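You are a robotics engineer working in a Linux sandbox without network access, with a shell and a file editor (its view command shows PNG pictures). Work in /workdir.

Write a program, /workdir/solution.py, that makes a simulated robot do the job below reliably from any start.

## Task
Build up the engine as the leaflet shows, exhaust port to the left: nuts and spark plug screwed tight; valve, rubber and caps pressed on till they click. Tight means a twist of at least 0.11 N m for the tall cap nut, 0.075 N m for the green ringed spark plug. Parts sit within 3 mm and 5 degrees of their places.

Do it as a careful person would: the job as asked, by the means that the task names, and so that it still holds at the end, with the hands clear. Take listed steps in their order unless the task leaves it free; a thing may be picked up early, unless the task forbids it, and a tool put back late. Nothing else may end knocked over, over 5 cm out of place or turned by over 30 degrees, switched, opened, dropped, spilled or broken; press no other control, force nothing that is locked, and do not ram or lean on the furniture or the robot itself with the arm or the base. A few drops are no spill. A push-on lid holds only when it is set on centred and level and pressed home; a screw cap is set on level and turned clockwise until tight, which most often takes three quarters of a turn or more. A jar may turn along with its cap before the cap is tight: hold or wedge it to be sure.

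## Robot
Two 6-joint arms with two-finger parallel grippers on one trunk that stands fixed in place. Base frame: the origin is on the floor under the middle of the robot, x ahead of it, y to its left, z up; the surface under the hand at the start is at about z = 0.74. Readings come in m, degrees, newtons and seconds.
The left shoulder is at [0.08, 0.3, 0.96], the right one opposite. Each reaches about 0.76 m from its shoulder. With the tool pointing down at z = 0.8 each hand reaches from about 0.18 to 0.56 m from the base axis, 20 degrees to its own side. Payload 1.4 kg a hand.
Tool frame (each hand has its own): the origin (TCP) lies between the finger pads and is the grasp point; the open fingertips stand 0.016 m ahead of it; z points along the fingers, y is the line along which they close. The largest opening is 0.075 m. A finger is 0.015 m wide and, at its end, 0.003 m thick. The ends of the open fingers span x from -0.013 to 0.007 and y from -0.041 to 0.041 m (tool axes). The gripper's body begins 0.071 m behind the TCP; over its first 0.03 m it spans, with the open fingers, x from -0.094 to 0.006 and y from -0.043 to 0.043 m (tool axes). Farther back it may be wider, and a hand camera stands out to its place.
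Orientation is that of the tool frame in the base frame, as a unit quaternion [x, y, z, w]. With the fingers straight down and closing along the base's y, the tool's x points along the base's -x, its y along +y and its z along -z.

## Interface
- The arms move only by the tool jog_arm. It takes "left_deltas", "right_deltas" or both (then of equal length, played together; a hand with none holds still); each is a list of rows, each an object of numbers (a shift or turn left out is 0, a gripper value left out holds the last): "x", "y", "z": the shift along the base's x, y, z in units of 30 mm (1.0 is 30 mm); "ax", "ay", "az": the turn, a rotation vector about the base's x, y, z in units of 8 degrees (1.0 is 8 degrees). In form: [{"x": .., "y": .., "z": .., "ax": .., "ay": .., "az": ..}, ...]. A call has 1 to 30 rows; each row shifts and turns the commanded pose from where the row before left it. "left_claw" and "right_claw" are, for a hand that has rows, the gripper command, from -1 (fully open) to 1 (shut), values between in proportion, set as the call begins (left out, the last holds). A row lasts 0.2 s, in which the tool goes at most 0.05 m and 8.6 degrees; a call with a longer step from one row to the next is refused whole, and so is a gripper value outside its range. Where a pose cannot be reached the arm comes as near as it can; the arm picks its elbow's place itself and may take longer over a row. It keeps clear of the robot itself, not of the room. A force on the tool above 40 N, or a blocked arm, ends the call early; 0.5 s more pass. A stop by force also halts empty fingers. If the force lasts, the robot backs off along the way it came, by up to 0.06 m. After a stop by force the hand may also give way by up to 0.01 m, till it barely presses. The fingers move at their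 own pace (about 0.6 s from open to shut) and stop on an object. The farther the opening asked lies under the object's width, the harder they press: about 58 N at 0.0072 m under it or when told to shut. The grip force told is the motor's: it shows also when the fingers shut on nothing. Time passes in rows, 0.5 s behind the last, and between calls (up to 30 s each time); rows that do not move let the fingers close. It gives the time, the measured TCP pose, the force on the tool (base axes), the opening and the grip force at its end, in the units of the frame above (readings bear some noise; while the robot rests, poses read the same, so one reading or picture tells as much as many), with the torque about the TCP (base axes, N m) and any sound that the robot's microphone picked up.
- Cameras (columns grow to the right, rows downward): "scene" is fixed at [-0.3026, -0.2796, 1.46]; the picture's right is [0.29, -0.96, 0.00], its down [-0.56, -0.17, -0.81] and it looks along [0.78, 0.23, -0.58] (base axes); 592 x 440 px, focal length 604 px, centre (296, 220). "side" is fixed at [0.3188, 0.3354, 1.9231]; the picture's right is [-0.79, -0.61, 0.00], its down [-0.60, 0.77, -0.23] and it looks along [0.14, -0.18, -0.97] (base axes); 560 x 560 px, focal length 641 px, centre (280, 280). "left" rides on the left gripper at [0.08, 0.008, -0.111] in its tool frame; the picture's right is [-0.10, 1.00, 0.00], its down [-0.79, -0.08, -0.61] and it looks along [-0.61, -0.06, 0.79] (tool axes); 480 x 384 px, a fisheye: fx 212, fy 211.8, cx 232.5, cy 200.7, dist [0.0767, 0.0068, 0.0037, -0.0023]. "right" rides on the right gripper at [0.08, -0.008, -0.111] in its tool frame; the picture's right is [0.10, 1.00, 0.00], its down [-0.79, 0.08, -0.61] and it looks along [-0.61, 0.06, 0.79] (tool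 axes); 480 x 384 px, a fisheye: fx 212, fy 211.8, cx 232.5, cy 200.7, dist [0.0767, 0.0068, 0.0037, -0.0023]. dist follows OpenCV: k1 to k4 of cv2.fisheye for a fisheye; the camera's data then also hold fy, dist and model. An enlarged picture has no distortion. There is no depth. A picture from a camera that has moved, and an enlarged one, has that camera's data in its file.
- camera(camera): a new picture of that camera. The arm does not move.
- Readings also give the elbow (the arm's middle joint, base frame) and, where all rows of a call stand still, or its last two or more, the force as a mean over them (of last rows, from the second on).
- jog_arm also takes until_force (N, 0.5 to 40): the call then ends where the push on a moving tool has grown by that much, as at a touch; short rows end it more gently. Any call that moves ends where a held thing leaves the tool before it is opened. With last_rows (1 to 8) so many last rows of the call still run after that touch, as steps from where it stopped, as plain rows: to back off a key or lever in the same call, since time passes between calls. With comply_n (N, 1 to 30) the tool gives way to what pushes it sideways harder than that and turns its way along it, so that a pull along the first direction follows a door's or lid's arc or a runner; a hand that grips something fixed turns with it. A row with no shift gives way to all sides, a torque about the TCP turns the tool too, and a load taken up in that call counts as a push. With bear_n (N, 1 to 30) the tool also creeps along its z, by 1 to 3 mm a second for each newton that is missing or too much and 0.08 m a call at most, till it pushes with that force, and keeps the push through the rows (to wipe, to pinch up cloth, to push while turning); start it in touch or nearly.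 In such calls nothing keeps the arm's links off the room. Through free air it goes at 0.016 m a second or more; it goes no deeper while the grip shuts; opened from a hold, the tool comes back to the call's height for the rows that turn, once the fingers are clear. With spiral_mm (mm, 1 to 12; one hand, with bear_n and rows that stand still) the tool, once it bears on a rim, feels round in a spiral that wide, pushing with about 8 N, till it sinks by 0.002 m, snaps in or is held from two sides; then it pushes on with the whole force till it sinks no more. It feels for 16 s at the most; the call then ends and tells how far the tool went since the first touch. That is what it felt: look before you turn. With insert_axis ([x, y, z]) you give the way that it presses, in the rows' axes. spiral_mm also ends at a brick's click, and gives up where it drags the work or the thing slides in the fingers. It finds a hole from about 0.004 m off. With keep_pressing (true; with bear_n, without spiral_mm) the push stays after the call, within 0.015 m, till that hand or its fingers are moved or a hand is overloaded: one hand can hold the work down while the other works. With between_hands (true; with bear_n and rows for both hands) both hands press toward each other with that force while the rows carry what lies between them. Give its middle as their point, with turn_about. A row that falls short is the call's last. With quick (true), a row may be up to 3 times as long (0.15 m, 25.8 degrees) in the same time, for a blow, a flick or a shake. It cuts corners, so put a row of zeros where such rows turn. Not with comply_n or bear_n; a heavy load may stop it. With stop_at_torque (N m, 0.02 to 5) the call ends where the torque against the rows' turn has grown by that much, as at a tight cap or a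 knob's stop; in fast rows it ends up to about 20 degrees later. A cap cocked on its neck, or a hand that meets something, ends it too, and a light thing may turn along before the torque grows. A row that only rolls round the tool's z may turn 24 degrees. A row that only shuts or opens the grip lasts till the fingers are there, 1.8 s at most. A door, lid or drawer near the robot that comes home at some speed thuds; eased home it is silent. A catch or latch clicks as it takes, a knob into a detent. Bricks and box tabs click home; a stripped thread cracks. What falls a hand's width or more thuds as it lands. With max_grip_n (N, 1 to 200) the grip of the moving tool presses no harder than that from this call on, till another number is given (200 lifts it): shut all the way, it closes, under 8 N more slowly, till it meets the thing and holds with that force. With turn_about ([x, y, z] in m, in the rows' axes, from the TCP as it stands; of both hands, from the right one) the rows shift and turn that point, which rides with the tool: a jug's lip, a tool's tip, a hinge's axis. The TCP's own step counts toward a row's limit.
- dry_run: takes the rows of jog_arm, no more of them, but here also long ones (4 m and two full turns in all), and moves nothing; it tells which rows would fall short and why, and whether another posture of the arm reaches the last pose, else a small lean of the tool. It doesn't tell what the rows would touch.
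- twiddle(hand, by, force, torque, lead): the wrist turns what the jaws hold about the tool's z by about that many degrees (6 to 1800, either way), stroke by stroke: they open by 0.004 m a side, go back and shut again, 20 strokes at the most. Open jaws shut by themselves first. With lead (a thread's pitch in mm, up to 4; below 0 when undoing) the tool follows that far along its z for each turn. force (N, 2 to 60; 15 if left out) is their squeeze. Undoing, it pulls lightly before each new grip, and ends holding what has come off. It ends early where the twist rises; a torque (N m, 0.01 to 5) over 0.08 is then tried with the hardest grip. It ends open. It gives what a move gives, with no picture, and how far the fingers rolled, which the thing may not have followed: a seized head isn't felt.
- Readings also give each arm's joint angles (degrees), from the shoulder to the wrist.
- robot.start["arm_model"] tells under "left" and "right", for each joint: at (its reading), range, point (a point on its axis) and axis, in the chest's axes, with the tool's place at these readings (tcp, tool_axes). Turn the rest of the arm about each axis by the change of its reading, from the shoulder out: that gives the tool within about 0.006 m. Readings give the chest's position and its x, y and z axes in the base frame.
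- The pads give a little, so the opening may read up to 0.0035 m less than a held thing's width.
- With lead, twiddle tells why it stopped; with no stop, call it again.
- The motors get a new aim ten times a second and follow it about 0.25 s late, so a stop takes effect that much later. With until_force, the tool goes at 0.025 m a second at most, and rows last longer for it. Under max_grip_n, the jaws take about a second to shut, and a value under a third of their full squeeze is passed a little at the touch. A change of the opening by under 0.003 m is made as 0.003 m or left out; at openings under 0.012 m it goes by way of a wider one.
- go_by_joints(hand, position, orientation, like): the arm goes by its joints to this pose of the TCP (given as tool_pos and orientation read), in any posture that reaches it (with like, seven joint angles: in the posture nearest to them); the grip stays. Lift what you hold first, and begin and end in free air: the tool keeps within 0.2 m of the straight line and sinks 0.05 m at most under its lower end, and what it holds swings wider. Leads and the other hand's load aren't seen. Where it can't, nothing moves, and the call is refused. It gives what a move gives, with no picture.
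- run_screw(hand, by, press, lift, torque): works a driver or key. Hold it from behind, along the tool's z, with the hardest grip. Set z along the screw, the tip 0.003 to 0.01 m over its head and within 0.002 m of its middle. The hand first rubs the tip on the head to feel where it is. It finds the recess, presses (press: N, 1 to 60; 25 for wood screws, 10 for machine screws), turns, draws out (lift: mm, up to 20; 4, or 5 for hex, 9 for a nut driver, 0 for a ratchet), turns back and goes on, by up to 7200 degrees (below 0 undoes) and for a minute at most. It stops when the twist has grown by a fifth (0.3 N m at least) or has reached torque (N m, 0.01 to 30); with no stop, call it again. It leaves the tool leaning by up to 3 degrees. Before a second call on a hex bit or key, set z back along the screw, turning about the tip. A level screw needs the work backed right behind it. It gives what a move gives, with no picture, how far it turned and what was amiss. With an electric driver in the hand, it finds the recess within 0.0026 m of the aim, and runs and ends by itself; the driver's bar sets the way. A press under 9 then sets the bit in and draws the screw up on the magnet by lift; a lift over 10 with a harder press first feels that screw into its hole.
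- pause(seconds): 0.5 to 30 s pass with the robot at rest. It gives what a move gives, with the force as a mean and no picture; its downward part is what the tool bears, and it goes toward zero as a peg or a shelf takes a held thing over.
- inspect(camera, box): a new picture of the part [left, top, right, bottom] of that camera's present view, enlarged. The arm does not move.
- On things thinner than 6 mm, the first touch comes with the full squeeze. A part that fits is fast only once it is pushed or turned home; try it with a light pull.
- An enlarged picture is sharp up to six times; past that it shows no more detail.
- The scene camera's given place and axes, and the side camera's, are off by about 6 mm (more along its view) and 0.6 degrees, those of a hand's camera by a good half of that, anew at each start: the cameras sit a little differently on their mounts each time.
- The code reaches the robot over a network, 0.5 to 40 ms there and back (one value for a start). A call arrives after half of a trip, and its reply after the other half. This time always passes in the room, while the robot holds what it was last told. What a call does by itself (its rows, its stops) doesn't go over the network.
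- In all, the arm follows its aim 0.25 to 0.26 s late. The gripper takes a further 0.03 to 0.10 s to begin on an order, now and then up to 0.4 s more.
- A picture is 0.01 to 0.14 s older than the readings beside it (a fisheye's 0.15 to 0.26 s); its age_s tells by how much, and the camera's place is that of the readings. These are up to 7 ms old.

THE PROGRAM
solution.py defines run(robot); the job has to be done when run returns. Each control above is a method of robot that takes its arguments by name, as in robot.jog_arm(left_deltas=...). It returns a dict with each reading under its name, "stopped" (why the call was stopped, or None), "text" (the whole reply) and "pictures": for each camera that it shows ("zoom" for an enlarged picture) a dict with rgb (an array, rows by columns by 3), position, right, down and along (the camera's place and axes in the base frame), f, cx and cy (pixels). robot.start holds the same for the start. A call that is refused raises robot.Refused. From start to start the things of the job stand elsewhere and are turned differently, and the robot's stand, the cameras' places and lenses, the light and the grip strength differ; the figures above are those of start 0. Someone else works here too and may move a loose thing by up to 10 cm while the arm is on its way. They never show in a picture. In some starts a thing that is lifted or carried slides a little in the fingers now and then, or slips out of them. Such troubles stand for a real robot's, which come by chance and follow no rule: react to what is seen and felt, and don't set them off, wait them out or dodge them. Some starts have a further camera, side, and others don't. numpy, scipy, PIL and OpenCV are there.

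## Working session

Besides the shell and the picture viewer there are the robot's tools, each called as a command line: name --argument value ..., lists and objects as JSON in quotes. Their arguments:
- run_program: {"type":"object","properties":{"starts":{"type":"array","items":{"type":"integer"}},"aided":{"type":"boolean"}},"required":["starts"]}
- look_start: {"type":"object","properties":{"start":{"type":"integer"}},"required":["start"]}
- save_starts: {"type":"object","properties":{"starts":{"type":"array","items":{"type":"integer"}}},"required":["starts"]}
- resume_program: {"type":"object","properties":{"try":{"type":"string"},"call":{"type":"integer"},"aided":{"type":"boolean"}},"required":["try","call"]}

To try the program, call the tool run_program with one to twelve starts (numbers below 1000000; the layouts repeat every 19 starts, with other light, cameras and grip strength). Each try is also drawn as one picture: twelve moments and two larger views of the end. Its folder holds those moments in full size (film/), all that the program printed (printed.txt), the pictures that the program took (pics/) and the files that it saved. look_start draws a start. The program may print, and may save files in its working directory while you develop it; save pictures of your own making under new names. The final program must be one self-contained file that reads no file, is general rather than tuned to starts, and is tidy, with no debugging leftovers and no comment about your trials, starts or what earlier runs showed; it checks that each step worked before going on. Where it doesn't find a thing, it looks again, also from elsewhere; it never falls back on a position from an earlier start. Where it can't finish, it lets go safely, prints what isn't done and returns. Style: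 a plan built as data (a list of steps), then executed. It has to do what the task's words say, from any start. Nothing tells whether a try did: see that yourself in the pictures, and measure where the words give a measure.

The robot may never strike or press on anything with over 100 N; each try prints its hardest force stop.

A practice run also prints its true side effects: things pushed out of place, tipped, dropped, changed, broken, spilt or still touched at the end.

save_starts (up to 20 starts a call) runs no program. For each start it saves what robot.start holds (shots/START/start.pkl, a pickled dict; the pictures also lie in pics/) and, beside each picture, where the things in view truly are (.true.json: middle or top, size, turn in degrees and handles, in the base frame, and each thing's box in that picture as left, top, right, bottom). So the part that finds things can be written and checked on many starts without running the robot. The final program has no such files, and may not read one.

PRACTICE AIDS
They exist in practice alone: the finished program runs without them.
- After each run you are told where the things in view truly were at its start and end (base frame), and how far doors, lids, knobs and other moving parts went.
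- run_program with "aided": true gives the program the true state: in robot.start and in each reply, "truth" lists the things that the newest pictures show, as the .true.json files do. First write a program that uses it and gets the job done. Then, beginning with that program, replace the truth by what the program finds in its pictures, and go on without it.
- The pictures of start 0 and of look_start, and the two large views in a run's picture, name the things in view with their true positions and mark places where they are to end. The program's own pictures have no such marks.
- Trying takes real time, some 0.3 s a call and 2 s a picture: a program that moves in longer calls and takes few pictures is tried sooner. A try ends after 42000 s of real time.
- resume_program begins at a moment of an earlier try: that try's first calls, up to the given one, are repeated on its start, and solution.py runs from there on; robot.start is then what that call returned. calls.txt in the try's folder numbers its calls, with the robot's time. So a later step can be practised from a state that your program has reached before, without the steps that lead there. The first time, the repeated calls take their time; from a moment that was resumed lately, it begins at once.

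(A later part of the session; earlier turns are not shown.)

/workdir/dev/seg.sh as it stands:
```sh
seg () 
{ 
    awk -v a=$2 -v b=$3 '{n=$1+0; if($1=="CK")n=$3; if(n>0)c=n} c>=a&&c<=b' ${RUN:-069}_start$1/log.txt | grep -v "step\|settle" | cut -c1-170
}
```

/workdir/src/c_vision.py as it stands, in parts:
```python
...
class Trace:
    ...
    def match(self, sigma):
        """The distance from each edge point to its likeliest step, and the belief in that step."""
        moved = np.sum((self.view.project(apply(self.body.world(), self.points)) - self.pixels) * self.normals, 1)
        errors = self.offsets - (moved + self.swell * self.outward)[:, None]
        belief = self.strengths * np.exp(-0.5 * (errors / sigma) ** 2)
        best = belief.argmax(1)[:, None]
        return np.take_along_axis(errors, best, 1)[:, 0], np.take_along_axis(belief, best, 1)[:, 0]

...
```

```bash
cd /workdir; cat src/h_skills.py; cd runs; . ../dev/seg.sh; RUN=075 seg 89 1425 1575 | cut -c1-220
```

```text
# ---------------------------------------------------------------- handling parts

class Hands(Survey):
    """Taking parts up and putting them down."""

    def examine(self, arm, part, slack=0.012, doubt=0.005, twists=(0, -6, 6, -12, 12)):
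        """Find a resting part again in a close picture. Gives its match, or None if other things hide it."""
        view, start = arm.picture(part.centre(), part.shape.radius + slack), part.T.copy()
        motions = [about(part.centre(), rot(Z * a * DEG)) for a in twists]
        whole, shown, sure = (len(visible(view, part, covers, 999)[0])
                              for covers in ([], self.covers(arm), self.covers(arm) + [self.room.trunk]))
        if shown < 0.25 * whole + 10:
            return None
        match = refind(view, part, self.covers(arm), part.spun(motions), slack, np.array([doubt, doubt, 0.0015]),
                       (1.5 * DEG, 1.5 * DEG, 8 * DEG), np.eye(3))[0]
        trace('examine', part.name, match, G6(start, part.T))
        show(view, [part], 'examine')
        if match < 0.6:
            part.T = start
        return match if match >= 0.6 or sure > 0.7 * shown else None

    def examine_load(self, arm):
        """Find how the part sits in the fingers. Tells whether it was made out."""
        part, axes = arm.load, arm.hand.T[:3, :3]
        arm.check_load()
        start, tips, best = part.T.copy(), apply(arm.hand.T, [0, 0, 0.01]), (0.5, part.T.copy())
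        for slack, most, handicap in ((0.006, 12, 0), (0.016, 30, 0.06)):
            view = arm.picture(part.centre(), part.shape.radius + slack + 0.002)
            motions = [about(tips, rot(axes[:, 1] * a * DEG)) for a in sorted(range(-most, most + 1, 6), key=abs)]
            match, edges = refind(view, part, self.covers(arm), part.spun(motions), slack, np.array([0.25, 0.1, 0.25]) * slack,
                                  (2 * DEG, 5 * DEG, 3 * DEG), axes)
            trace('load', part.name, match, edges, G6(start, part.T), 'opening', arm.opening * 1000)
            show(view, [part], 'load')
            best = max(best, (match * min(edges / 30, 1) - handicap, part.T), key=lambda result: result[0])
            part.T = start
            if match > part.kind.plain:
                break
        part.T = best[1]
        if part.shape.radius > 0.04 and best[0] < part.kind.plain:
            return hunt(view, part, self.covers(arm), tips, axes, best[0], part.kind.plain + 0.08) > 0.6
        return best[0] > 0.5

    def get_level(self, arm, point):
        """Learn from a wide picture of the big things round a point how high the hand is."""
        view = arm.picture(point, 0.16)
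        bodies = [body for body in self.things(BLOCK, BOARD, RACK) if norm(body.centre() - point) < 0.2]
        free = [arm.hand.doubt(0.002, 0.005)] + [body.doubt((0.003, 0.003, 1e-5), (1e-5, 1e-5, 0.02)) for body in bodies]
        fit([(view, body) for body in bodies + [self.engine]], free, self.covers(arm), reach=6 * MM)
        trace('level', G6(arm.hand.prior, arm.hand.T))
        arm.learn()

    def grasp(self, move, part, force):
        """Shut the fingers on a part, with a look at it from several heights on the way down."""
        arm, start, way = move.arm, part.T, exit_way(part.T @ move.grasp)

        def tool(height):
            return shifted(part.spun_to(start) @ move.grasp, height * way)

        arm.other.park()
        arm.jaws(move.opening)
        heights = [0.08, HOVER, 0.014]
        path, room = arm.postures(np.array([tool(height) for height in np.linspace(0.08, HOVER, 4)]))
        if room.min() < 2 * DEG or arm.free(path) < 7 * MM:
            del heights[0]
        arm.travel(arm.postures(tool(heights[0]))[0], rest=3)
        self.get_level(arm, part.centre())
        seen = False
        for height in heights:
            if height < heights[0]:
                arm.glide(tool(height), step=0.007, rest=3, free=True)
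            match = self.examine(arm, part, *((0.004, 0.001) if seen else (0.012, 0.002)))
            if match is not None and match < 0.6 and seen:
                match = self.examine(arm, part, 0.012, 0.002)
            if match is not None and match < (0.42 if seen else 0.6) and height <= HOVER:
                raise Trouble(f"the {part.name} is not where it was")
            seen |= match is not None and match >= 0.6
        arm.glide(tool(MM), step=0.005)
        thin = part.shape.high[2] < 3 * MM
        arm.settle(tool(-0.5 * MM * thin), tries=9)
        if thin and gap(tool(0), arm.hand.T)[2] > 0.4 * MM:
            arm.sink(arm.hand.T[:3, 3], gap(tool(0), arm.hand.T)[2] + 0.6 * MM)
        arm.jaws(0, force, rows=7)
        trace('grip', arm.opening * 1000, 'of', move.width * 1000, arm.reply[arm.side + '_grasp_force'], G6(tool(0), arm.hand.T))
        if not 0.55 * move.width < arm.opening < move.width + (9 if move.drag else 4) * MM:
            arm.jaws(move.opening, rows=4)
            arm.lift(HOVER * way)
            raise Trouble(f"the fingers have missed the {part.name}")
        return (inv(arm.hand.T) @ tool(0))[1, 3] * Y

    def take(self, move, part):
        """Pick a part up. Tells whether it was made out in the fingers."""
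        arm, way = move.arm, exit_way(part.T @ move.grasp)
        centring = self.grasp(move, part, part.kind.grip)
        part.T, part.parent = shifted(move.skew @ inv(arm.hand.T) @ part.T, -centring), arm.hand
        arm.load, arm.gripped = part, arm.opening
        arm.lift(HOVER * way, rest=3)
        arm.retreat()
        return self.examine_load(arm)

    def drag(self, move, part):
        """Slide a part over the bench to where it can be picked up."""
        arm = move.arm
        self.grasp(move, part, 20)
        self.examine(arm, part, 0.02, twists=range(-36, 37, 6))
        motions = way_nearer(arm, part)
        poses, pull = motions @ arm.hand.T, unit(apply(motions[-1], part.centre()) - part.centre())
        path = arm.divided([arm.q, *arm.postures(poses)[0]], 0.008, 3 * DEG)[1:]
        trace('drag', pull, G6(part.T, motions[-1] @ part.T), len(path))
        arm.follow(path, push=np.outer(np.linspace(1, 0.5, len(path)), arm.leaning(0.7 * part.kind.weight * pull, poses[0, :3, 3])))
        trace('dragged', arm.opening * 1000, G6(poses[-1], arm.hand.T))
        if arm.opening > 0.5 * move.width:
            part.T = motions[-1] @ part.T
        arm.play([arm.q] * 2)
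        arm.jaws(move.opening, rows=4)
        arm.lift(HOVER * exit_way(arm.hand.T), step=0.006)
        arm.retreat()

    def rake(self, part):
        """Draw a part that no hand can take into the open, with the fingertips on its top."""
        (arm, T, shift), centre = plan_rake(self.arms, part), part.centre()
        trace('rake', arm.side, shift * 1000, angle(T[:3, 2], -Z) / DEG)
        arm.other.park()
        arm.jaws(0, 20, rows=3)
        arm.travel(arm.postures(shifted(T, HOVER * exit_way(T)))[0], rest=3)
        self.get_level(arm, centre)
        self.examine(arm, part, doubt=0.002)
        T = shifted(T, part.centre() - centre + 4 * MM * Z)
        arm.glide(T, step=0.007, free=True)
        arm.settle(T)
        arm.sink(part.centre(), 6 * MM)
        path = arm.postures(np.array([shifted(arm.hand.T, shift * share) for share in np.linspace(0.1, 1, 10)]))[0]
        arm.follow(path, push=arm.leaning(-2 * Z, part.centre()))
        arm.play([arm.q])
        arm.lift(HOVER * Z)
        arm.retreat()
        part.T = shifted(part.T, 0.7 * shift)

    def release(self, arm, rise=HOVER, margin=3 * MM):
        arm.load.hand_over(None)
        arm.load = None
        arm.play([arm.q] * 2)
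        arm.jaws(min(arm.opening + 2 * margin + 1.5 * MM, MOST_OPEN), rows=4)
        arm.lift(rise * exit_way(arm.hand.T), step=0.006, rest=3)

    def put_down(self, arm, planned=None):
        """Set the load on the bench: as planned, if the hold allows it."""
        part = arm.load
        for _ in range(3):
            spin = None if planned is None else Station(arm, part, planned, taking=False).best()
            T, hold = way_down(arm) if spin is None else planned @ spin, part.T
            arm.travel(arm.postures(shifted(T, 0.025 * Z) @ inv(hold))[0], rest=3)
            self.examine_load(arm)
            T = T @ inv(part.spun_to(hold)) @ part.T
            if norm(between(hold, part.spun_to(hold)) * SPAN) < 4 * MM:
                break
        self.get_level(arm, T[:3, 3])
        arm.glide(shifted(T, 4 * MM * Z) @ inv(part.T), step=0.007, rest=0)
        arm.glide(shifted(T, -4 * MM * Z) @ inv(part.T), step=0.002)
        trace('put down', spin is not None, G6(T, part.world()))
        self.release(arm, margin=5 * MM)
        part.T = pose((*part.T[:2, 3], T[2, 3]), T[:3, :3])
        part.T = part.rested(self.room)

    def recover(self, keep=None):
        """Bring both hands into the open, and empty but for a part that may be kept."""
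        for arm in self.arms:
            if arm.load is not None:
                arm.play([arm.q] * 3)
            if arm.has_lost():
                arm.load.hand_over(None)
                arm.load = None
            if arm.load is None and arm.reply[arm.side + "_grasp_force"] > 4:
                arm.jaws(min(arm.opening + 0.008, MOST_OPEN), rows=4)
            arm.retreat()
        for arm in self.arms:
            if arm.load not in (None, keep):
                arm.other.park()
                self.put_down(arm)


# ---------------------------------------------------------------- fitting parts

class Fitter(Hands):
    """Work at the engine."""

    def __init__(self, robot):
        super().__init__(robot)
        self.tips, self.watched = None, False

    def marks(self, point):
        """The things on the engine by which a camera finds its place near a point."""
        self.tips = self.tips or Body("tips", stud_tips_shape(), np.eye(4), self.engine)
        return [self.engine, self.tips] + [body for body in self.room.bodies if getattr(body, "fitted", False)
                                           and norm(body.centre() - point) < 0.07 + 1.5 * body.shape.radius]

    def wide_view(self, arm, point):
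        """A picture of a point and of much of the engine."""
        view = arm.picture((point + self.place(30, 0, 70)) / 2, 0.11)
        view.covers += self.covers(arm)
        return view

    def lock_on(self, view, marks):
        """Fit a hand's pose to the marks in its picture, from further first guesses if need be. Gives the match."""
        arm, pairs, results = view.arm, [(view, body) for body in marks], []
        told = arm.hand.T

        def first_guesses():
            yield told
            yield arm.modelled()
            for body in sorted(marks, key=lambda body: -len(visible(view, body, [], 999)[0]))[:2]:
                arm.hand.T = arm.modelled()
                shrink = max(2, round(0.0007 / view.pixel_size(body.centre())))
                for _, _, glance in guesses(view, body, [], [np.eye(4)], 20, shrink):
                    yield inv(glance) @ arm.modelled()

        for guess in first_guesses():
            arm.hand.T = guess
            arm.hand.doubt(0.003, 0.01)
            fit(pairs, [arm.hand], reach=6 * MM)
            match = overall(fit(pairs, [arm.hand], reach=1.5 * MM))
            results.append((match - 0.03 * bool(results) - 4 * norm(gap(told, arm.hand.T)[:3]), match, arm.hand.T))
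            if match > 0.78:
                break
        _, match, arm.hand.T = max(results, key=lambda result: result[0])
        trace('lock', arm.side, np.array([r[1] for r in results]), G6(told, arm.hand.T))
        if match < 0.5:
            arm.hand.T = told
        return match

    def orient(self, arm, point):
        """Learn from a wide picture of the engine where the hand is. Gives the match."""
        match = self.lock_on(self.wide_view(arm, point), self.marks(point))
        arm.learn()
        return match

    def watch(self, arm, mouth, path):
        """Bring the other arm's camera to where it sees a mouth from the side. Tells whether it got there."""
        part, point = arm.load, mouth[:3, 3]
        hand = Frame(shifted(mouth, 3 * MM * Z) @ inv(part.T))
        bodies = [Body(body.name, body.shape, body.T, hand) for body in arm.cover()]
        bodies += [body for body in self.room.bodies if body is not part]
        ahead = unit(point - apply(hand.T, arm.mount[:3, 3]))
        held = Body(part.name, part.shape, part.T, hand)

        def want(eyes):
            return 6 * (unit(point - eyes) @ ahead) ** 2

        def sees(share, eye):
            points = apply(held.world(), part.shape.outline(apply(inv(held.world()), eye))[0])
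            points = points[thinned(len(points), 200)]
            points = points[unhidden(eye, points, [held], held)]
            rim = point + level(polygon(4 * MM, 6), 1.5 * MM)
            return unhidden(eye, points, bodies).mean() > share and unhidden(eye, rim, bodies).mean() > 0.8

        for share in (0.55, 0.3):
            if arm.other.face(point, (0.19, 0.3), (10, 42), want, functools.partial(sees, share), path):
                arm.other.play([arm.other.q])
                return True
        return False

    def close_ups(self, arm, point, radius):
        """Pictures of a point from the hand that holds the load, and from the one that watches."""
        views = [one.picture(point, radius) for one in [arm, arm.other][:1 + self.watched]]
        for view in views:
            view.covers += self.covers(view.arm)
        return views

    def triangulate(self, arm):
        """Find with both cameras how the load sits, from many first guesses of its tilt and its distance."""
        part, start, axes, results = arm.load, arm.load.world(), arm.hand.T[:3, :3], []
        own, other = self.close_ups(arm, part.centre(), part.shape.radius + 0.012)
        sight = unit(part.centre() - own.eye())
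        tilts = range(-32, 33, 8) if part.shape.radius < 0.025 else (0,)
        motions = [shifted(about(part.centre(), rot(axes[:, 1] * tilt * DEG)), far * MM * sight)
                   for tilt in tilts for far in np.arange(-9, 10, 1.5)]
        for motion in [np.eye(4)] + [motion for _, motion, _ in guesses(other, part, [], motions, 2, 2, keep=5)]:
            part.place(motion @ start)
            part.doubt((0.002, 0.0006, 0.002), (2 * DEG, 5 * DEG, 3 * DEG), axes)
            fit([(own, part), (other, part)], [part], reach=1.5 * MM)
            matches = fit([(own, part), (other, part)], [part], reach=MM)
            results.append((np.mean([m if edges > 20 else 0.5 for m, edges in matches]) - 0.015 * bool(results), part.world()))
        match, T = max(results, key=lambda result: result[0])
        part.place(T if match > 0.6 else start)
        trace('triangulate', np.array([m for m, _ in results]), G6(start, part.world()))
        for view in (own, other): show(view, [part], 'triangulate')

    def make_out(self, arm, point):
        """Find the hands' poses and that of the load from scratch."""
        self.orient(arm, point)
< truncated lines 292-368 >
...s on the studs already, and cannot be far off."""
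        part = arm.load
        for count in range(4):
            arm.anchor()
            if count or not guided:
                self.make_out(arm, mouth()[:3, 3])
            self.bring_to(arm, mouth(), 7.5 * MM, free=not guided)
            height = self.align(arm, mouth, step.play * MM * (1 + 0.5 * guided), 3 if guided else 12)
            arm.sink(part.world()[:3, 3], height + step.depth * MM)
            depth = self.depth_in(arm, mouth)
            if 0 <= depth < step.enough * MM:
                arm.shake(part.world()[:3, 3], 1.3 * MM, 0, step.push)
                depth = self.depth_in(arm, mouth)
            if depth >= step.enough * MM:
                return
            self.bring_to(arm, mouth(), 12 * MM)
        raise Trouble(f"the {part.name} does not go on")

    def look_from(self, arm, part, eyes):
        """Take an arm's camera to where it sees a part on the engine, away from these earlier places."""
        covers = [body for body in self.room.bodies if body is not part]
        points = apply(part.world(), part.shape.edges[thinned(len(part.shape.edges), 60), :3])

        def want(places):
            return sum(5 * np.exp(-np.sum((places - eye) ** 2, 1) / 0.12 ** 2) for eye in eyes)

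        arm.other.park()
        return arm.face(part.centre(), (0.17 + part.shape.radius, 0.3 + part.shape.radius), (25, 75), want,
                        lambda eye: unhidden(eye, points, covers).mean() > 0.3)

    def locate(self, arm, part, poses):
        """Find which of these poses, roughly, a part on the engine has. Tells whether it has one."""
        point, eyes = apply(poses[0], part.shape.middle), []
        for count in range(4):
            part.place(poses[0])
            if count and not self.look_from(arm, part, eyes):
                arm = arm.other
                continue
            eyes.append(apply(arm.hand.T, arm.mount[:3, 3]))
            if self.orient(arm, point) < 0.55:
                continue
            view, results = arm.picture(point, part.shape.radius + 0.015), []
            for T in poses:
                part.place(T)
                fit([(view, part)], [part.doubt(2 * MM, 4 * DEG)], self.covers(arm), reach=3 * MM)
                match, edges = fit([(view, part)], [part], self.covers(arm), MM)[0]
                results.append((match * min(edges / 25, 1), part.world()))
            match, T = max(results, key=lambda result: result[0])
            part.place(T if match > 0.62 else poses[0])
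            trace('locate', part.name, np.array([m for m, _ in results]), G6(poses[0], T))
            show(view, [part], 'locate', self.covers(arm))
            if match > 0.62:
                return True
        return False

    def touch(self, part, spot, opening, dislike=lambda poses: 0):
        """Set the fingertips of one hand on a spot of a part, given in the part's frame. Gives the arm."""
        point = apply(part.world(), spot)
        poses = fingertips(point + MM * Z)
        rise = max(HOVER, self.place(0, 0, STUD_TOP + 10)[2] - point[2]) if opening == STRADDLE else HOVER
        arm, T = best_touch(self.arms, poses, steepness(poses) + dislike(poses), opening, [part], rise)
        if arm is None:
            raise Trouble(f"no hand reaches the {part.name}")
        arm.other.park()
        arm.jaws(opening, 20, rows=3)
        arm.travel(arm.postures(shifted(T, rise * Z))[0], rest=3)
        self.orient(arm, point)
        arm.glide(shifted(T, 5 * MM * Z), step=0.008, free=True)
        self.orient(arm, point)
        arm.settle(shifted(T, 4 * MM * Z))
        arm.sink(point, 7 * MM)
        return arm

    def stroke(self, part, seat, thread):
        """The arm and the hand poses of the longest clockwise stroke that can be made on a seated part."""
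        options = []
        for arm, lean in itertools.product(self.arms, range(24, 72, 6)):
            hold = pinch((0, 0, thread.height), Y, 0, thread.reach, [lean])[0][0]
            yaws = heading(seat[:3, 3] - arm.linkage.foot) - np.arange(-16, 17) * STRIDE
            poses = poses_of(seat[:3, 3], turns(2, yaws)) @ hold
            q, room = arm.linkage.readings(poses)
            room = np.minimum(room, arm.linkage.readings(poses_of(poses[:, :3, 3] + (thread.rise + 8) * MM * Z, poses[:, :3, :3]))[1])
            gaps = np.array([arm.clearance(one[None], thread.opening, [part]) if r > 0 else -1 for one, r in zip(q, room)])
            costs = 2 * np.exp(-np.maximum(room, 0) / (5 * DEG)) + np.exp(-np.maximum(gaps, -MM) / (1.5 * MM))
            costs[(room < 3 * DEG) | (gaps < -MM)] = np.inf
            for steps in (16, 12, 8):
                windows = np.lib.stride_tricks.sliding_window_view(costs, steps + 1).max(1)
                first = int(windows.argmin())
                if windows[first] < np.inf:
                    options.append((16 / steps + lean / 90 + windows[first], arm, poses[first:first + steps + 1]))
        if not options:
            raise Trouble(f"no hand can turn the {part.name}")
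        return min(options, key=lambda option: option[0])[1:]

    def gauge(self, arm, part, seat, height):
        """How high a part on its thread stands over its seat; the expected height if it is not to be made out."""
        self.orient(arm, seat[:3, 3])
        start = shifted(part.over(seat), height * Z)
        part.place(start)
        view = arm.picture(part.centre(), part.shape.radius + 0.01)
        match = refind(view, part, self.covers(arm), part.spun([np.eye(4)]), 0.004, np.array([0.0005, 0.0005, 0.003]),
                       (2 * DEG, 2 * DEG, 10 * DEG), np.eye(3))[0]
        show(view, [part], 'gauge')
        trace('gauge', match, gap(seat, part.world())[:3] * 1000, 'tilt', angle(part.world()[:3, 2], Z) / DEG, 'phase', heading(part.world()[:3, 0]) / DEG % 60)
        if match < 0.6:
            part.place(start)
        return gap(seat, part.world())[2]

    def turn_once(self, arm, poses, thread, force=None):
        """Make a stroke that pushes down with a force, or an idle one over the part. Gives the twist at two points.

        It begins and ends over the first pose: open fingers that turn beside the part would catch on it."""
        high = poses_of(poses[:, :3, 3] + thread.rise * MM * Z, poses[:, :3, :3])
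        path, grip, twists = arm.postures(high)[0], {}, []
        arm.anchor()
        if force:
            for _ in range(3):
                arm.settle(high[0], 2.5 * MM, 3)
                arm.glide(poses[0], step=0.006, rest=1)
                trace('  down', G6(poses[0], arm.hand.T))
                if norm(gap(poses[0], arm.hand.T)[:3]) < 6 * MM:
                    break
                arm.glide(high[0], step=0.006)
            arm.settle(poses[0], 3 * MM, 2)
            path, grip = arm.postures(poses)[0], dict(wait=6, **arm.claw(0, thread.grip))
        for piece, options in ((path[1:-4], grip), (path[-4:], {})):
            arm.follow(piece, rest=1, push=arm.leaning(-(force or 0) * Z, poses[0, :3, 3]), **options)
            twists.append(arm.reply[arm.side + "_ft_torque"][2])
            trace('  twist', twists[-1], arm.opening * 1000, G6(arm.linkage.true(piece[-1])[2], arm.linkage.true(arm.q)[2]))
            if arm.opening < 0.008:
                raise Trouble("the fingers have missed it in a stroke")
        back = arm.postures(high[::-1])[0]
        rising = np.linspace(path[-1], back[0], 4)[[1, 2, 3, 3]]
        arm.follow(np.vstack([rising, back]), wait=3, **arm.claw(thread.opening))
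        return np.array(twists)

    def screw(self, part, seat, thread):
        """Turn a part that stands on its thread till it sinks no more and the fingers slip. Tells whether it is tight."""
        arm, poses = self.stroke(part, seat, thread)
        trace('stroke', arm.side, len(poses), angle(poses[0, :3, 2], -Z) / DEG)
        strokes, sinks = round(64 / (len(poses) - 1)), (len(poses) - 1) * STRIDE / (2 * math.pi) * thread.pitch
        height = gap(seat, part.world())[2]

        def stroke():
            return poses_of(poses[:, :3, 3] + height * Z, poses[:, :3, :3])

        arm.other.park()
        arm.jaws(thread.opening)
        arm.travel(arm.postures(shifted(stroke()[0], (thread.rise + 8) * MM * Z))[0], rest=3)
        height = before = self.gauge(arm, part, seat, height)
        arm.glide(shifted(stroke()[0], thread.rise * MM * Z), step=0.006)
        easy, slips, stalls = [self.turn_once(arm, stroke(), thread)], 0, 0
        for count in range(1, 10 * strokes):
            twists = self.turn_once(arm, stroke(), thread, min(2 + 2 * stalls, 6))
            slips = slips + 1 if np.max(twists - np.median(easy, 0)) > thread.twist else 0
            if not slips:
                easy.append(twists)
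                height = max(height - sinks, min(height, 0))
            if count % strokes == 0 or slips == 3:
                height = self.gauge(arm, part, seat, height)
            if count % strokes == 0:
                stalls, before = (stalls + 1 if before - height < 0.35 * strokes * sinks else 0), height
            firm = slips + 1.5 * stalls
            if firm >= 2.5 and height < 1.3 * MM or firm >= 7:
                break
        arm.lift(0.012 * Z)
        return firm >= 2.5 and height < 2.5 * MM
1426   down [ 0.99  0.98 -2.55  0.11  0.39  0.49]
1427   twist 0.13 12.50 [ 1.29 -1.1  -2.51  0.06  0.27  0.48]
1428   twist 0.10 12.50 [ 0.41 -1.29 -2.61 -0.02  0.02  0.4 ]
1431   down [ 0.39  1.14 -2.65  0.15  0.36  0.11]
1432   twist 0.10 12.50 [ 0.92 -0.79 -2.49  0.17  0.15  0.49]
1433   twist 0.12 12.50 [ 0.69 -0.81 -2.53 -0.01  0.01  0.47]
1435 lock left [0.88] [-0.03  0.09  0.16  0.03 -0.04 -0.07]
1436 gauge 0.87 [ 0.2  -0.45  0.49] tilt 0.27 phase 18.29
1438   down [ 0.43  1.51 -2.07 -0.1   0.26  0.45]
1439   twist 0.15 12.50 [ 1.2  -1.   -2.43 -0.17 -0.    0.48]
1440   twist 0.12 12.50 [ 0.49 -1.21 -2.2  -0.16  0.    0.53]
1443   down [ 0.9   1.18 -2.42  0.18  0.44  0.09]
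1444   twist 0.32 13.20 [ 0.85 -0.46 -2.27  0.06  0.61  1.61]
1445   twist 0.15 13.60 [ 0.82  0.85 -1.52  0.65 -0.03  0.74]
1448   down [ 0.78  1.4  -2.41  0.35  0.48  0.09]
1449   twist 0.25 12.80 [-1.76  5.85 -2.65  1.18  0.81  1.22]
nut: the left arm was stopped: stopped in row 5 (left hand): the held thing left the tool; the commanded pose is now the measured one
CK call 1450 t 2002 cpu 258 trouble
1453 lock left [0.9] [ 3.    2.73 -0.91 -0.28 -0.2   0.17]
1454 locate nut [0.39 0.62 0.63 0.67 0.73 0.91 0.64 0.91 0.91 0.43 0.55 0.54] [ 1.33 -0.55 -5.61 -0.34 -0.13 43.26]
1454 stroke left 17 24.00
1458 lock left [0.88] [-0.5  -0.16 -1.42 -0.21 -0.27 -0.07]
1459 gauge 0.93 [-0.05  0.05 -0.18] tilt 0.10 phase 57.94
1461   twist 0.09 26.00 [ 0.29 -0.79 -0.05 -0.06  0.12  0.16]
1462   twist 0.06 26.00 [ 0.61 -1.5  -0.21 -0.3   0.1   0.37]
1465   down [ 0.98  1.   -2.4   0.16  0.35  0.13]
1466   twist 0.27 12.80 [-1.64  5.31 -2.05  1.26  0.86  1.38]
nut: the left arm was stopped: stopped in row 5 (left hand): the held thing left the tool; the commanded pose is now the measured one
CK call 1467 t 2034 cpu 259 trouble
1470 lock left [0.9] [ 2.47  3.   -0.92 -0.17 -0.04  0.36]
1471 locate nut [0.56 0.4  0.56 0.7  0.62 0.69 0.9  0.47 0.91 0.5  0.55 0.5 ] [ 0.97 -0.51 -5.83 -0.25 -0.09 57.58]
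1471 stroke left 17 24.00
1475 lock left [0.88] [-0.7  -0.11 -1.27 -0.25 -0.24 -0.04]
1476 gauge 0.94 [-0.06  0.11 -0.19] tilt 0.11 phase 57.29
1478   twist 0.12 26.00 [ 0.56 -0.95 -0.25 -0.27 -0.3   0.36]
1479   twist 0.07 26.00 [-0.38 -0.61 -1.18 -0.09  0.01  0.26]
1482   down [ 1.13  2.37 -2.6   0.5   0.16  0.24]
1485   twist 0.26 12.80 [ 0.18  1.64 -0.3   0.14  0.32  1.65]
1486   twist 0.09 13.60 [ 0.73 -0.35 -0.5   0.08  0.2   0.72]
1489   down [ 0.26  0.68 -3.06  0.21  0.42  0.25]
1491   twist 0.23 12.50 [-1.72  5.99 -2.44  1.48  0.99  1.24]
nut: the left arm was stopped: stopped in row 5 (left hand): the held thing left the tool; the commanded pose is now the measured one
CK call 1492 t 2084 cpu 260 trouble
1495 lock left [0.9] [ 3.01  2.83 -0.91 -0.32 -0.13  0.1 ]
1496 locate nut [0.59 0.42 0.58 0.75 0.67 0.89 0.92 0.48 0.92 0.56 0.48 0.54] [ 1.42 -0.46 -5.69 -0.12 -0.25 -3.29]
1496 stroke left 17 24.00
1500 lock left [0.88] [-0.78 -0.2  -1.41 -0.29 -0.23 -0.02]
1501 gauge 0.94 [-0.1  -0.02 -0.37] tilt 0.15 phase 56.39
1503   twist 0.07 26.00 [-0.3   0.12  0.04 -0.06  0.07  0.31]
1504   twist 0.10 26.00 [-0.23 -0.58 -0.21 -0.14 -0.17  0.34]
1507   down [ 0.59  1.14 -2.33  0.12  0.38  0.09]
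1508   twist 0.24 12.50 [-1.55  5.42 -2.14  1.3   0.85  1.29]
nut: the left arm was stopped: stopped in row 5 (left hand): the held thing left the tool; the commanded pose is now the measured one
CK call 1509 t 2117 cpu 262 trouble
1512 lock left [0.88] [ 2.52  3.3  -1.37 -0.26 -0.04  0.13]
1513 locate nut [0.53 0.4  0.55 0.65 0.45 0.66 0.93 0.47 0.93 0.52 0.58 0.52] [ 0.92  0.04 -6.04 -0.12 -0.19 -3.81]
1513 stroke left 17 24.00
1517 lock left [0.88] [-0.54  0.01 -1.1  -0.23 -0.29 -0.07]
1518 gauge 0.95 [-0.08  0.12 -0.18] tilt 0.12 phase 55.82
1520   twist 0.11 26.00 [ 0.96 -0.37 -0.14 -0.11  0.03  0.45]
1521   twist 0.11 26.00 [ 2.68 -2.79  0.34 -0.43 -0.49  0.53]
1524   down [ 0.69  2.13 -2.4   0.22  0.29  0.18]
1526   twist 0.30 12.50 [-0.01  1.87 -0.51  0.25  0.53  1.47]
1527   twist 0.15 13.60 [ 0.5   0.07 -0.62 -0.15 -0.07  0.37]
1530   down [ 0.66  1.68 -2.31  0.02  0.25  0.16]
1531   twist 0.28 12.50 [-1.54  5.54 -2.37  1.15  0.87  1.11]
nut: the left arm was stopped: stopped in row 5 (left hand): the held thing left the tool; the commanded pose is now the measured one
CK call 1532 t 2166 cpu 263 trouble
1535 lock left [0.89] [ 2.15  2.58 -0.3  -0.59  0.02  0.08]
1536 locate nut [0.66 0.38 0.67 0.88 0.63 0.89 0.91 0.48 0.91 0.55 0.46 0.57] [ 1.19 -0.61 -5.52 -0.4  -0.1  54.78]
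1536 stroke left 17 24.00
1540 lock left [0.87] [-0.75  0.1  -1.32 -0.18 -0.27 -0.05]
1541 gauge 0.94 [-0.09  0.1  -0.14] tilt 0.18 phase 54.61
1543   twist 0.08 26.00 [ 0.38 -0.02  0.29 -0.1  -0.07  0.54]
1544   twist 0.06 26.00 [ 0.81 -1.28  0.06 -0.19 -0.06  0.38]
1547   down [ 0.15  1.38 -2.9   0.11  0.29  0.11]
1549   twist 0.28 12.50 [-0.11  1.86 -0.54  0.14  0.51  1.16]
1550   twist 0.17 13.60 [ 0.7   0.08 -0.87 -0.1  -0.16  0.37]
1553   down [ 0.35  1.26 -1.85  0.01  0.18  0.11]
1554   twist 0.31 12.50 [ 0.04  1.84 -0.57  0.33  0.56  1.08]
1555   twist 0.14 13.60 [ 0.42 -0.   -0.76  0.04 -0.13  0.23]
1558   down [ 0.    1.   -1.86  0.1   0.37 -0.1 ]
1559   twist 0.33 12.30 [ 0.11  1.94 -0.73  0.14  0.79  1.69]
1560   twist 0.18 13.60 [ 0.71  0.06 -0.55  0.02  0.1   0.29]
1562 lock left [0.87] [ 0.42 -0.04 -0.13 -0.09 -0.04 -0.1 ]
1563 gauge 0.94 [ 0.22 -0.66  0.34] tilt 0.30 phase 52.46
CK call 1564 t 2237 cpu 264 done 15 nut
1573 look at nut (array([ 21.77,   3.17,   9.26, -41.76, -93.57, 147.15]), 1.08)
1573 plan nut 8.20 [('right', 'hold 85 lean -120', 'skew 0', 29, [0.51, -0.09, 0.01], 0.0), ('right', 'hold 30 lean 84', 'skew 0', 29, [0.03, -0.03, 0.18], 1.0)]
```

```bash
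cd /workdir/runs; for s in 85 86 89 84 79 83 87 88 90 93 94; do grep -B2 -H "^nut: \|^spark" 075_start$s/log.txt | cut -c1-150 | grep -v "^--"; done | sed 's/075_start//; s/log.txt//' | head -50; python3 - <<'E'
import re,glob,numpy as np
rows=[]
for f in sorted(glob.glob('/workdir/runs/075_*/log.txt')):
    L=[l for l in open(f) if '   twist ' in l]
    for l in L:
        m=re.match(r'(\d+)\s+twist (\S+) (\S+) \[(.*)\]',l);v=np.array(m[4].split(),float)
        rows.append((float(m[2]),float(m[3]),np.hypot(v[0],v[1])))
r=np.array(rows)
for lo,hi in((0,2),(2,3),(3,3.5),(3.5,4),(4,5),(5,20)):
    s=r[(r[:,2]>=lo)&(r[:,2]<hi)];print(lo,hi,len(s),np.percentile(s[:,0],[0,10,50,90,100]).round(2) if len(s) else '')
E
```

```text
85/-2050 settle [-0.03  0.69  0.28 -0.04 -0.12  0.07]
85/-2051   twist 0.28 12.90 [-5.76 -1.07 -2.63 -1.28  1.1   1.38]
85/:nut: the right arm was stopped: stopped in row 5 (right hand): the held thing left the tool; the commanded pose is now the measure
85/-2079 settle [-0.4  -0.02  1.86  0.01  0.12 -0.09]
85/-2080   twist 0.29 12.50 [-5.74 -0.97 -3.71 -1.78  1.19  1.18]
85/:nut: the right arm was stopped: stopped in row 5 (right hand): the held thing left the tool; the commanded pose is now the measure
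85/-2097 settle [ 0.4  -0.21  0.3   0.   -0.1   0.17]
85/-2098   twist 0.30 12.50 [-5.03 -0.96 -3.17 -1.5   0.92  1.16]
85/:nut: the right arm was stopped: stopped in row 5 (right hand): the held thing left the tool; the commanded pose is now the measure
85/-2114 settle [ 1.09  0.47  1.14 -0.   -0.15  0.01]
85/-2115   twist 0.27 12.50 [-5.31 -0.8  -4.12 -1.35  1.21  1.37]
85/:nut: the right arm was stopped: stopped in row 5 (right hand): the held thing left the tool; the commanded pose is now the measure
86/-1853 settle [ 1.38  0.27  2.57 -0.03 -0.19 -0.07]
86/-1854   twist 0.29 12.60 [-6.78 -0.93 -3.84 -1.01  1.15  1.52]
86/:nut: the right arm was stopped: stopped in row 5 (right hand): the held thing left the tool; the commanded pose is now the measure
86/-2093 settle [-0.4  -0.19  2.03  0.04 -0.06  0.01]
86/-2094   twist 0.23 12.20 [-4.15 -2.51 -2.09 -1.28  0.34 -0.48]
86/:nut: the right arm was stopped: stopped in row 5 (right hand): the held thing left the tool; the commanded pose is now the measure
89/-1448 settle [-0.78 -1.4   2.41 -0.12 -0.17 -0.03]
89/-1449   twist 0.25 12.80 [-1.76  5.85 -2.65  1.18  0.81  1.22]
89/:nut: the left arm was stopped: stopped in row 5 (left hand): the held thing left the tool; the commanded pose is now the measured 
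89/-1465 settle [-0.98 -1.    2.4  -0.06 -0.12 -0.04]
89/-1466   twist 0.27 12.80 [-1.64  5.31 -2.05  1.26  0.86  1.38]
89/:nut: the left arm was stopped: stopped in row 5 (left hand): the held thing left the tool; the commanded pose is now the measured 
89/-1490 settle [-0.8  -0.37  2.73  0.04 -0.09 -0.17]
89/-1491   twist 0.23 12.50 [-1.72  5.99 -2.44  1.48  0.99  1.24]
89/:nut: the left arm was stopped: stopped in row 5 (left hand): the held thing left the tool; the commanded pose is now the measured 
89/-1507 settle [-0.59 -1.14  2.33 -0.04 -0.13 -0.03]
89/-1508   twist 0.24 12.50 [-1.55  5.42 -2.14  1.3   0.85  1.29]
89/:nut: the left arm was stopped: stopped in row 5 (left hand): the held thing left the tool; the commanded pose is now the measured 
89/-1530 settle [-0.66 -1.68  2.31 -0.01 -0.09 -0.06]
89/-1531   twist 0.28 12.50 [-1.54  5.54 -2.37  1.15  0.87  1.11]
89/:nut: the left arm was stopped: stopped in row 5 (left hand): the held thing left the tool; the commanded pose is now the measured 
0 2 1976 [0.01 0.08 0.12 0.17 0.4 ]
2 3 236 [0.01 0.1  0.14 0.28 0.36]
3 3.5 58 [0.03 0.09 0.15 0.32 0.44]
3.5 4 37 [0.02 0.05 0.14 0.28 0.36]
4 5 32 [0.01 0.04 0.16 0.26 0.34]
5 20 28 [0.06 0.12 0.26 0.3  1.75]
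```

```bash
cd /workdir/runs; . ../dev/seg.sh; RUN=075 seg 86 355 670 | grep -v "step \|settle\|lock \|level\|sink" | cut -c1-230 | head -120
```

```text
CK call 356 t 447 cpu 85 placed dowel
358 locate dowel [0.89 0.57 0.33 0.26] [ 0.37 -0.14  0.23  1.35 -0.5   0.  ]
358 standing 0.32 False
CK call 358 t 447 cpu 85 done 4 dowel
366 look at dowel (array([ 0.43,  0.11,  0.04, -0.22,  0.03, -0.1 ]), 1.03)
366 plan dowel 7.26 [('right', 'hold 60 lean 40', 'skew 21', 19, [-0.03, -0.03, 0.09], 1.0)]
371 examine dowel 0.90 [ -0.31  -0.41   0.38   0.58   0.34 -10.93]
373 examine dowel 0.87 [-0.26 -0.13  0.2  -0.45 -0.12  0.06]
380 grip 0.00 of 10.00 18.40 [ 2.03  0.19 -0.38 -1.   -1.09  0.94]
dowel: the fingers have missed the dowel
CK call 382 t 486 cpu 89 trouble
389 look at dowel (array([ 5.89,  1.73, -1.04,  8.13, 89.58,  9.07]), 1.14)
389 plan dowel inf []
389 rake right [25.  0.  0.] 36.00
409 look at dowel (array([-16.95,   1.79,   0.08,   0.02,   0.22,  -8.49]), 1.19)
409 plan dowel inf []
409 rake right [ 12.94 -48.3    0.  ] 36.00
430 look at dowel None
467 look at dowel (array([-0.01,  0.81,  0.06, -0.1 , -0.59, -0.86]), 1.17)
467 plan dowel inf []
467 rake right [ 17.5  -30.31   0.  ] 36.00
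488 look at dowel (array([  4.23,  13.81,  -0.03,  -1.13,   0.18, 178.89]), 0.96)
488 plan dowel inf []
488 rake right [ 17.5  -30.31   0.  ] 36.00
508 look at dowel (array([-13.14,  17.6 ,  -0.07,  -0.  ,   0.02,   0.97]), 1.13)
508 plan dowel inf []
508 rake right [ 17.5  -30.31   0.  ] 36.00
513 examine dowel 0.94 [-0.73  0.42 -0.19 -0.05 -0.53 -0.04]
530 look at dowel (array([ -28.13,   19.96,    0.25,    0.67,   -0.06, -179.77]), 1.11)
530 plan dowel inf []
530 rake right [ 17.5  -30.31   0.  ] 36.00
535 examine dowel 0.94 [-0.51 -0.33  0.09  0.01 -0.07  0.33]
550 look at dowel (array([  3.26,  15.37,  -0.04,   0.05,  -0.03, 179.48]), 1.17)
550 plan dowel inf []
550 rake right [ 17.5  -30.31   0.  ] 36.00
555 examine dowel 0.82 [-0.12  0.06 -0.07  0.24  1.44  2.1 ]
570 look at dowel (array([-12.96,  17.2 ,   0.1 ,  -0.22,  -0.98,  -2.02]), 1.21)
570 plan dowel inf []
570 rake right [ 17.68 -17.68   0.  ] 36.00
575 examine dowel 0.88 [ 0.1   0.09  0.06 -0.01 -0.09 -0.21]
dowel: no hold on the dowel serves
CK call 582 t 864 cpu 199 trouble
590 look at dowel (array([ -27.26,   11.31,    0.04,   -0.56,    0.11, -179.73]), 1.15)
590 plan dowel 13.01 [('right', 'hold 69 lean 107', 'skew 34', 24, [0.49, -0.09, 0.01], 0.0), ('right', 'hold 64 lean 72', 'skew 0', 24, [-0.03, -0.03, 0.09], 1.0)]
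595 examine dowel 0.94 [-0.37 -0.18 -0.11  0.02  0.13 -0.03]
610 grip 8.50 of 10.00 39.20 [ 2.1  -1.55  1.18  0.44 -0.1   0.07]
612 load dowel 0.80 126 [-1.72  0.95 -0.91 -0.01  0.85 -0.08] opening 8.50
615 load dowel 0.81 125 [-0.33  0.05  0.58  0.    0.04  0.01] opening 8.50
618 put down True [-0.64 -1.14  1.43  0.07  0.09 -0.02]
628 look at dowel (array([-0.32, -0.73,  0.18,  0.22,  0.  , -0.09]), 1.15)
628 plan dowel 2.40 [('right', 'hold 64 lean 72', 'skew 0', 24, [-0.03, -0.03, 0.09], 1.0)]
633 examine dowel 0.93 [-0.79  1.28 -0.13  0.04 -0.   -0.11]
635 examine dowel 0.86 [ 0.12 -0.47  0.47 -0.11 -0.    0.03]
637 examine dowel 0.84 [ 0.37 -0.02  0.53  0.13  0.   -0.05]
640 grip 8.20 of 10.00 39.00 [ 0.3  -0.46  0.67 -0.27  0.04  0.04]
642 load dowel 0.86 116 [ 0.01 -0.06 -0.59 -0.02  0.35  0.09] opening 8.20
645 load dowel 0.94 114 [-0.08  0.02  0.12  0.02 -0.67 -0.25] opening 8.20
647 watched True
650 load dowel 0.92 114 [-0.03  0.03 -0.01 -0.03 -0.    0.04] opening 8.20
652 triangulate [0.91 0.9  0.77 0.77 0.89 0.89] [ 0.03 -0.01 -0.    0.29 -0.21 -0.02]
656 line up [  0.96   0.87 113.    81.  ] marks [0.92 0.93 0.97] [ 0.09 -0.08  0.06] [ 0.08 -0.38 -0.15] part [-0.06  0.07  0.22 -0.05 -0.23  0.6 ]
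656 off [ 0.11 -0.18] height 9.34 [-0.26 -0.68  0.01]
660 line up [ 0.95  0.82 96.   82.  ] marks [0.98 0.95 0.96] [-0.27 -0.09  0.03] [ 0.04 -0.11  0.04] part [ 0.06  0.19  0.24 -0.16 -0.59  1.98]
660 lowered [-0.43  0.1  -5.26  1.82  1.43 -0.  ]
CK call 664 t 968 cpu 203 placed dowel
666 locate dowel [0.93 0.39 0.33 0.33] [ 0.19 -0.14  0.11  0.6  -0.65  0.01]
666 standing 0.16 False
CK call 666 t 968 cpu 203 done 5 dowel
```

```bash
cd /workdir/runs; . ../dev/seg.sh; RUN=075 seg 86 366 381 | cut -c1-200; cd ../dev; cat vs.py; ls ../runs/075_start86 | grep -E "^v0(3[6-9]|[45])" | tr '\n' ' '; python3 vs.py 075_start86 366-600 5 0.6
```

```text
366 look at dowel (array([ 0.43,  0.11,  0.04, -0.22,  0.03, -0.1 ]), 1.03)
366 plan dowel 7.26 [('right', 'hold 60 lean 40', 'skew 21', 19, [-0.03, -0.03, 0.09], 1.0)]
370 level [-0.18 -0.94 -1.33 -0.06  0.02  0.16]
371 examine dowel 0.90 [ -0.31  -0.41   0.38   0.58   0.34 -10.93]
373 examine dowel 0.87 [-0.26 -0.13  0.2  -0.45 -0.12  0.06]
380 grip 0.00 of 10.00 18.40 [ 2.03  0.19 -0.38 -1.   -1.09  0.94]
dowel: the fingers have missed the dowel
"""vs.py run first last [cols] [scale]: sheet of overlay pictures"""
import sys,glob,cv2,numpy as np,os
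d=sorted(glob.glob(f"/workdir/runs/{sys.argv[1]}") or glob.glob(f"/workdir/runs/{sys.argv[1]}*"))[0]
spec=sys.argv[2].split(',');cols=int(sys.argv[3]) if len(sys.argv)>3 else 4;sc=float(sys.argv[4]) if len(sys.argv)>4 else .7
def ok(n): return any(int(s.split('-')[0])<=n<=int(s.split('-')[-1]) for s in spec)
fs=[f for f in sorted(glob.glob(d+'/v*.jpg')) if ok(int(os.path.basename(f)[1:5]))][:24]
ims=[cv2.resize(cv2.imread(f),(int(480*sc),)*2,interpolation=cv2.INTER_AREA) for f in fs];ims+=[ims[0]*0]*(-len(ims)%cols)
cv2.imwrite(sys.argv[5] if len(sys.argv)>5 else '/tmp/a.png',np.vstack([np.hstack(ims[k:k+cols]) for k in range(0,len(ims),cols)]))
v0366_0.jpg v0366_1.jpg v0371_0.jpg v0373_0.jpg v0389_0.jpg v0389_1.jpg v0409_0.jpg v0409_1.jpg v0430_0.jpg v0430_1.jpg v0467_0.jpg v0467_1.jpg v0488_0.jpg v0488_1.jpg v0508_0.jpg v0508_1.jpg v0513_0.jpg v0530_0.jpg v0530_1.jpg v0535_0.jpg v0550_0.jpg v0550_1.jpg v0555_0.jpg v0570_0.jpg v0570_1.jpg v0575_0.jpg v0590_0.jpg v0590_1.jpg v0595_0.jpg 
```

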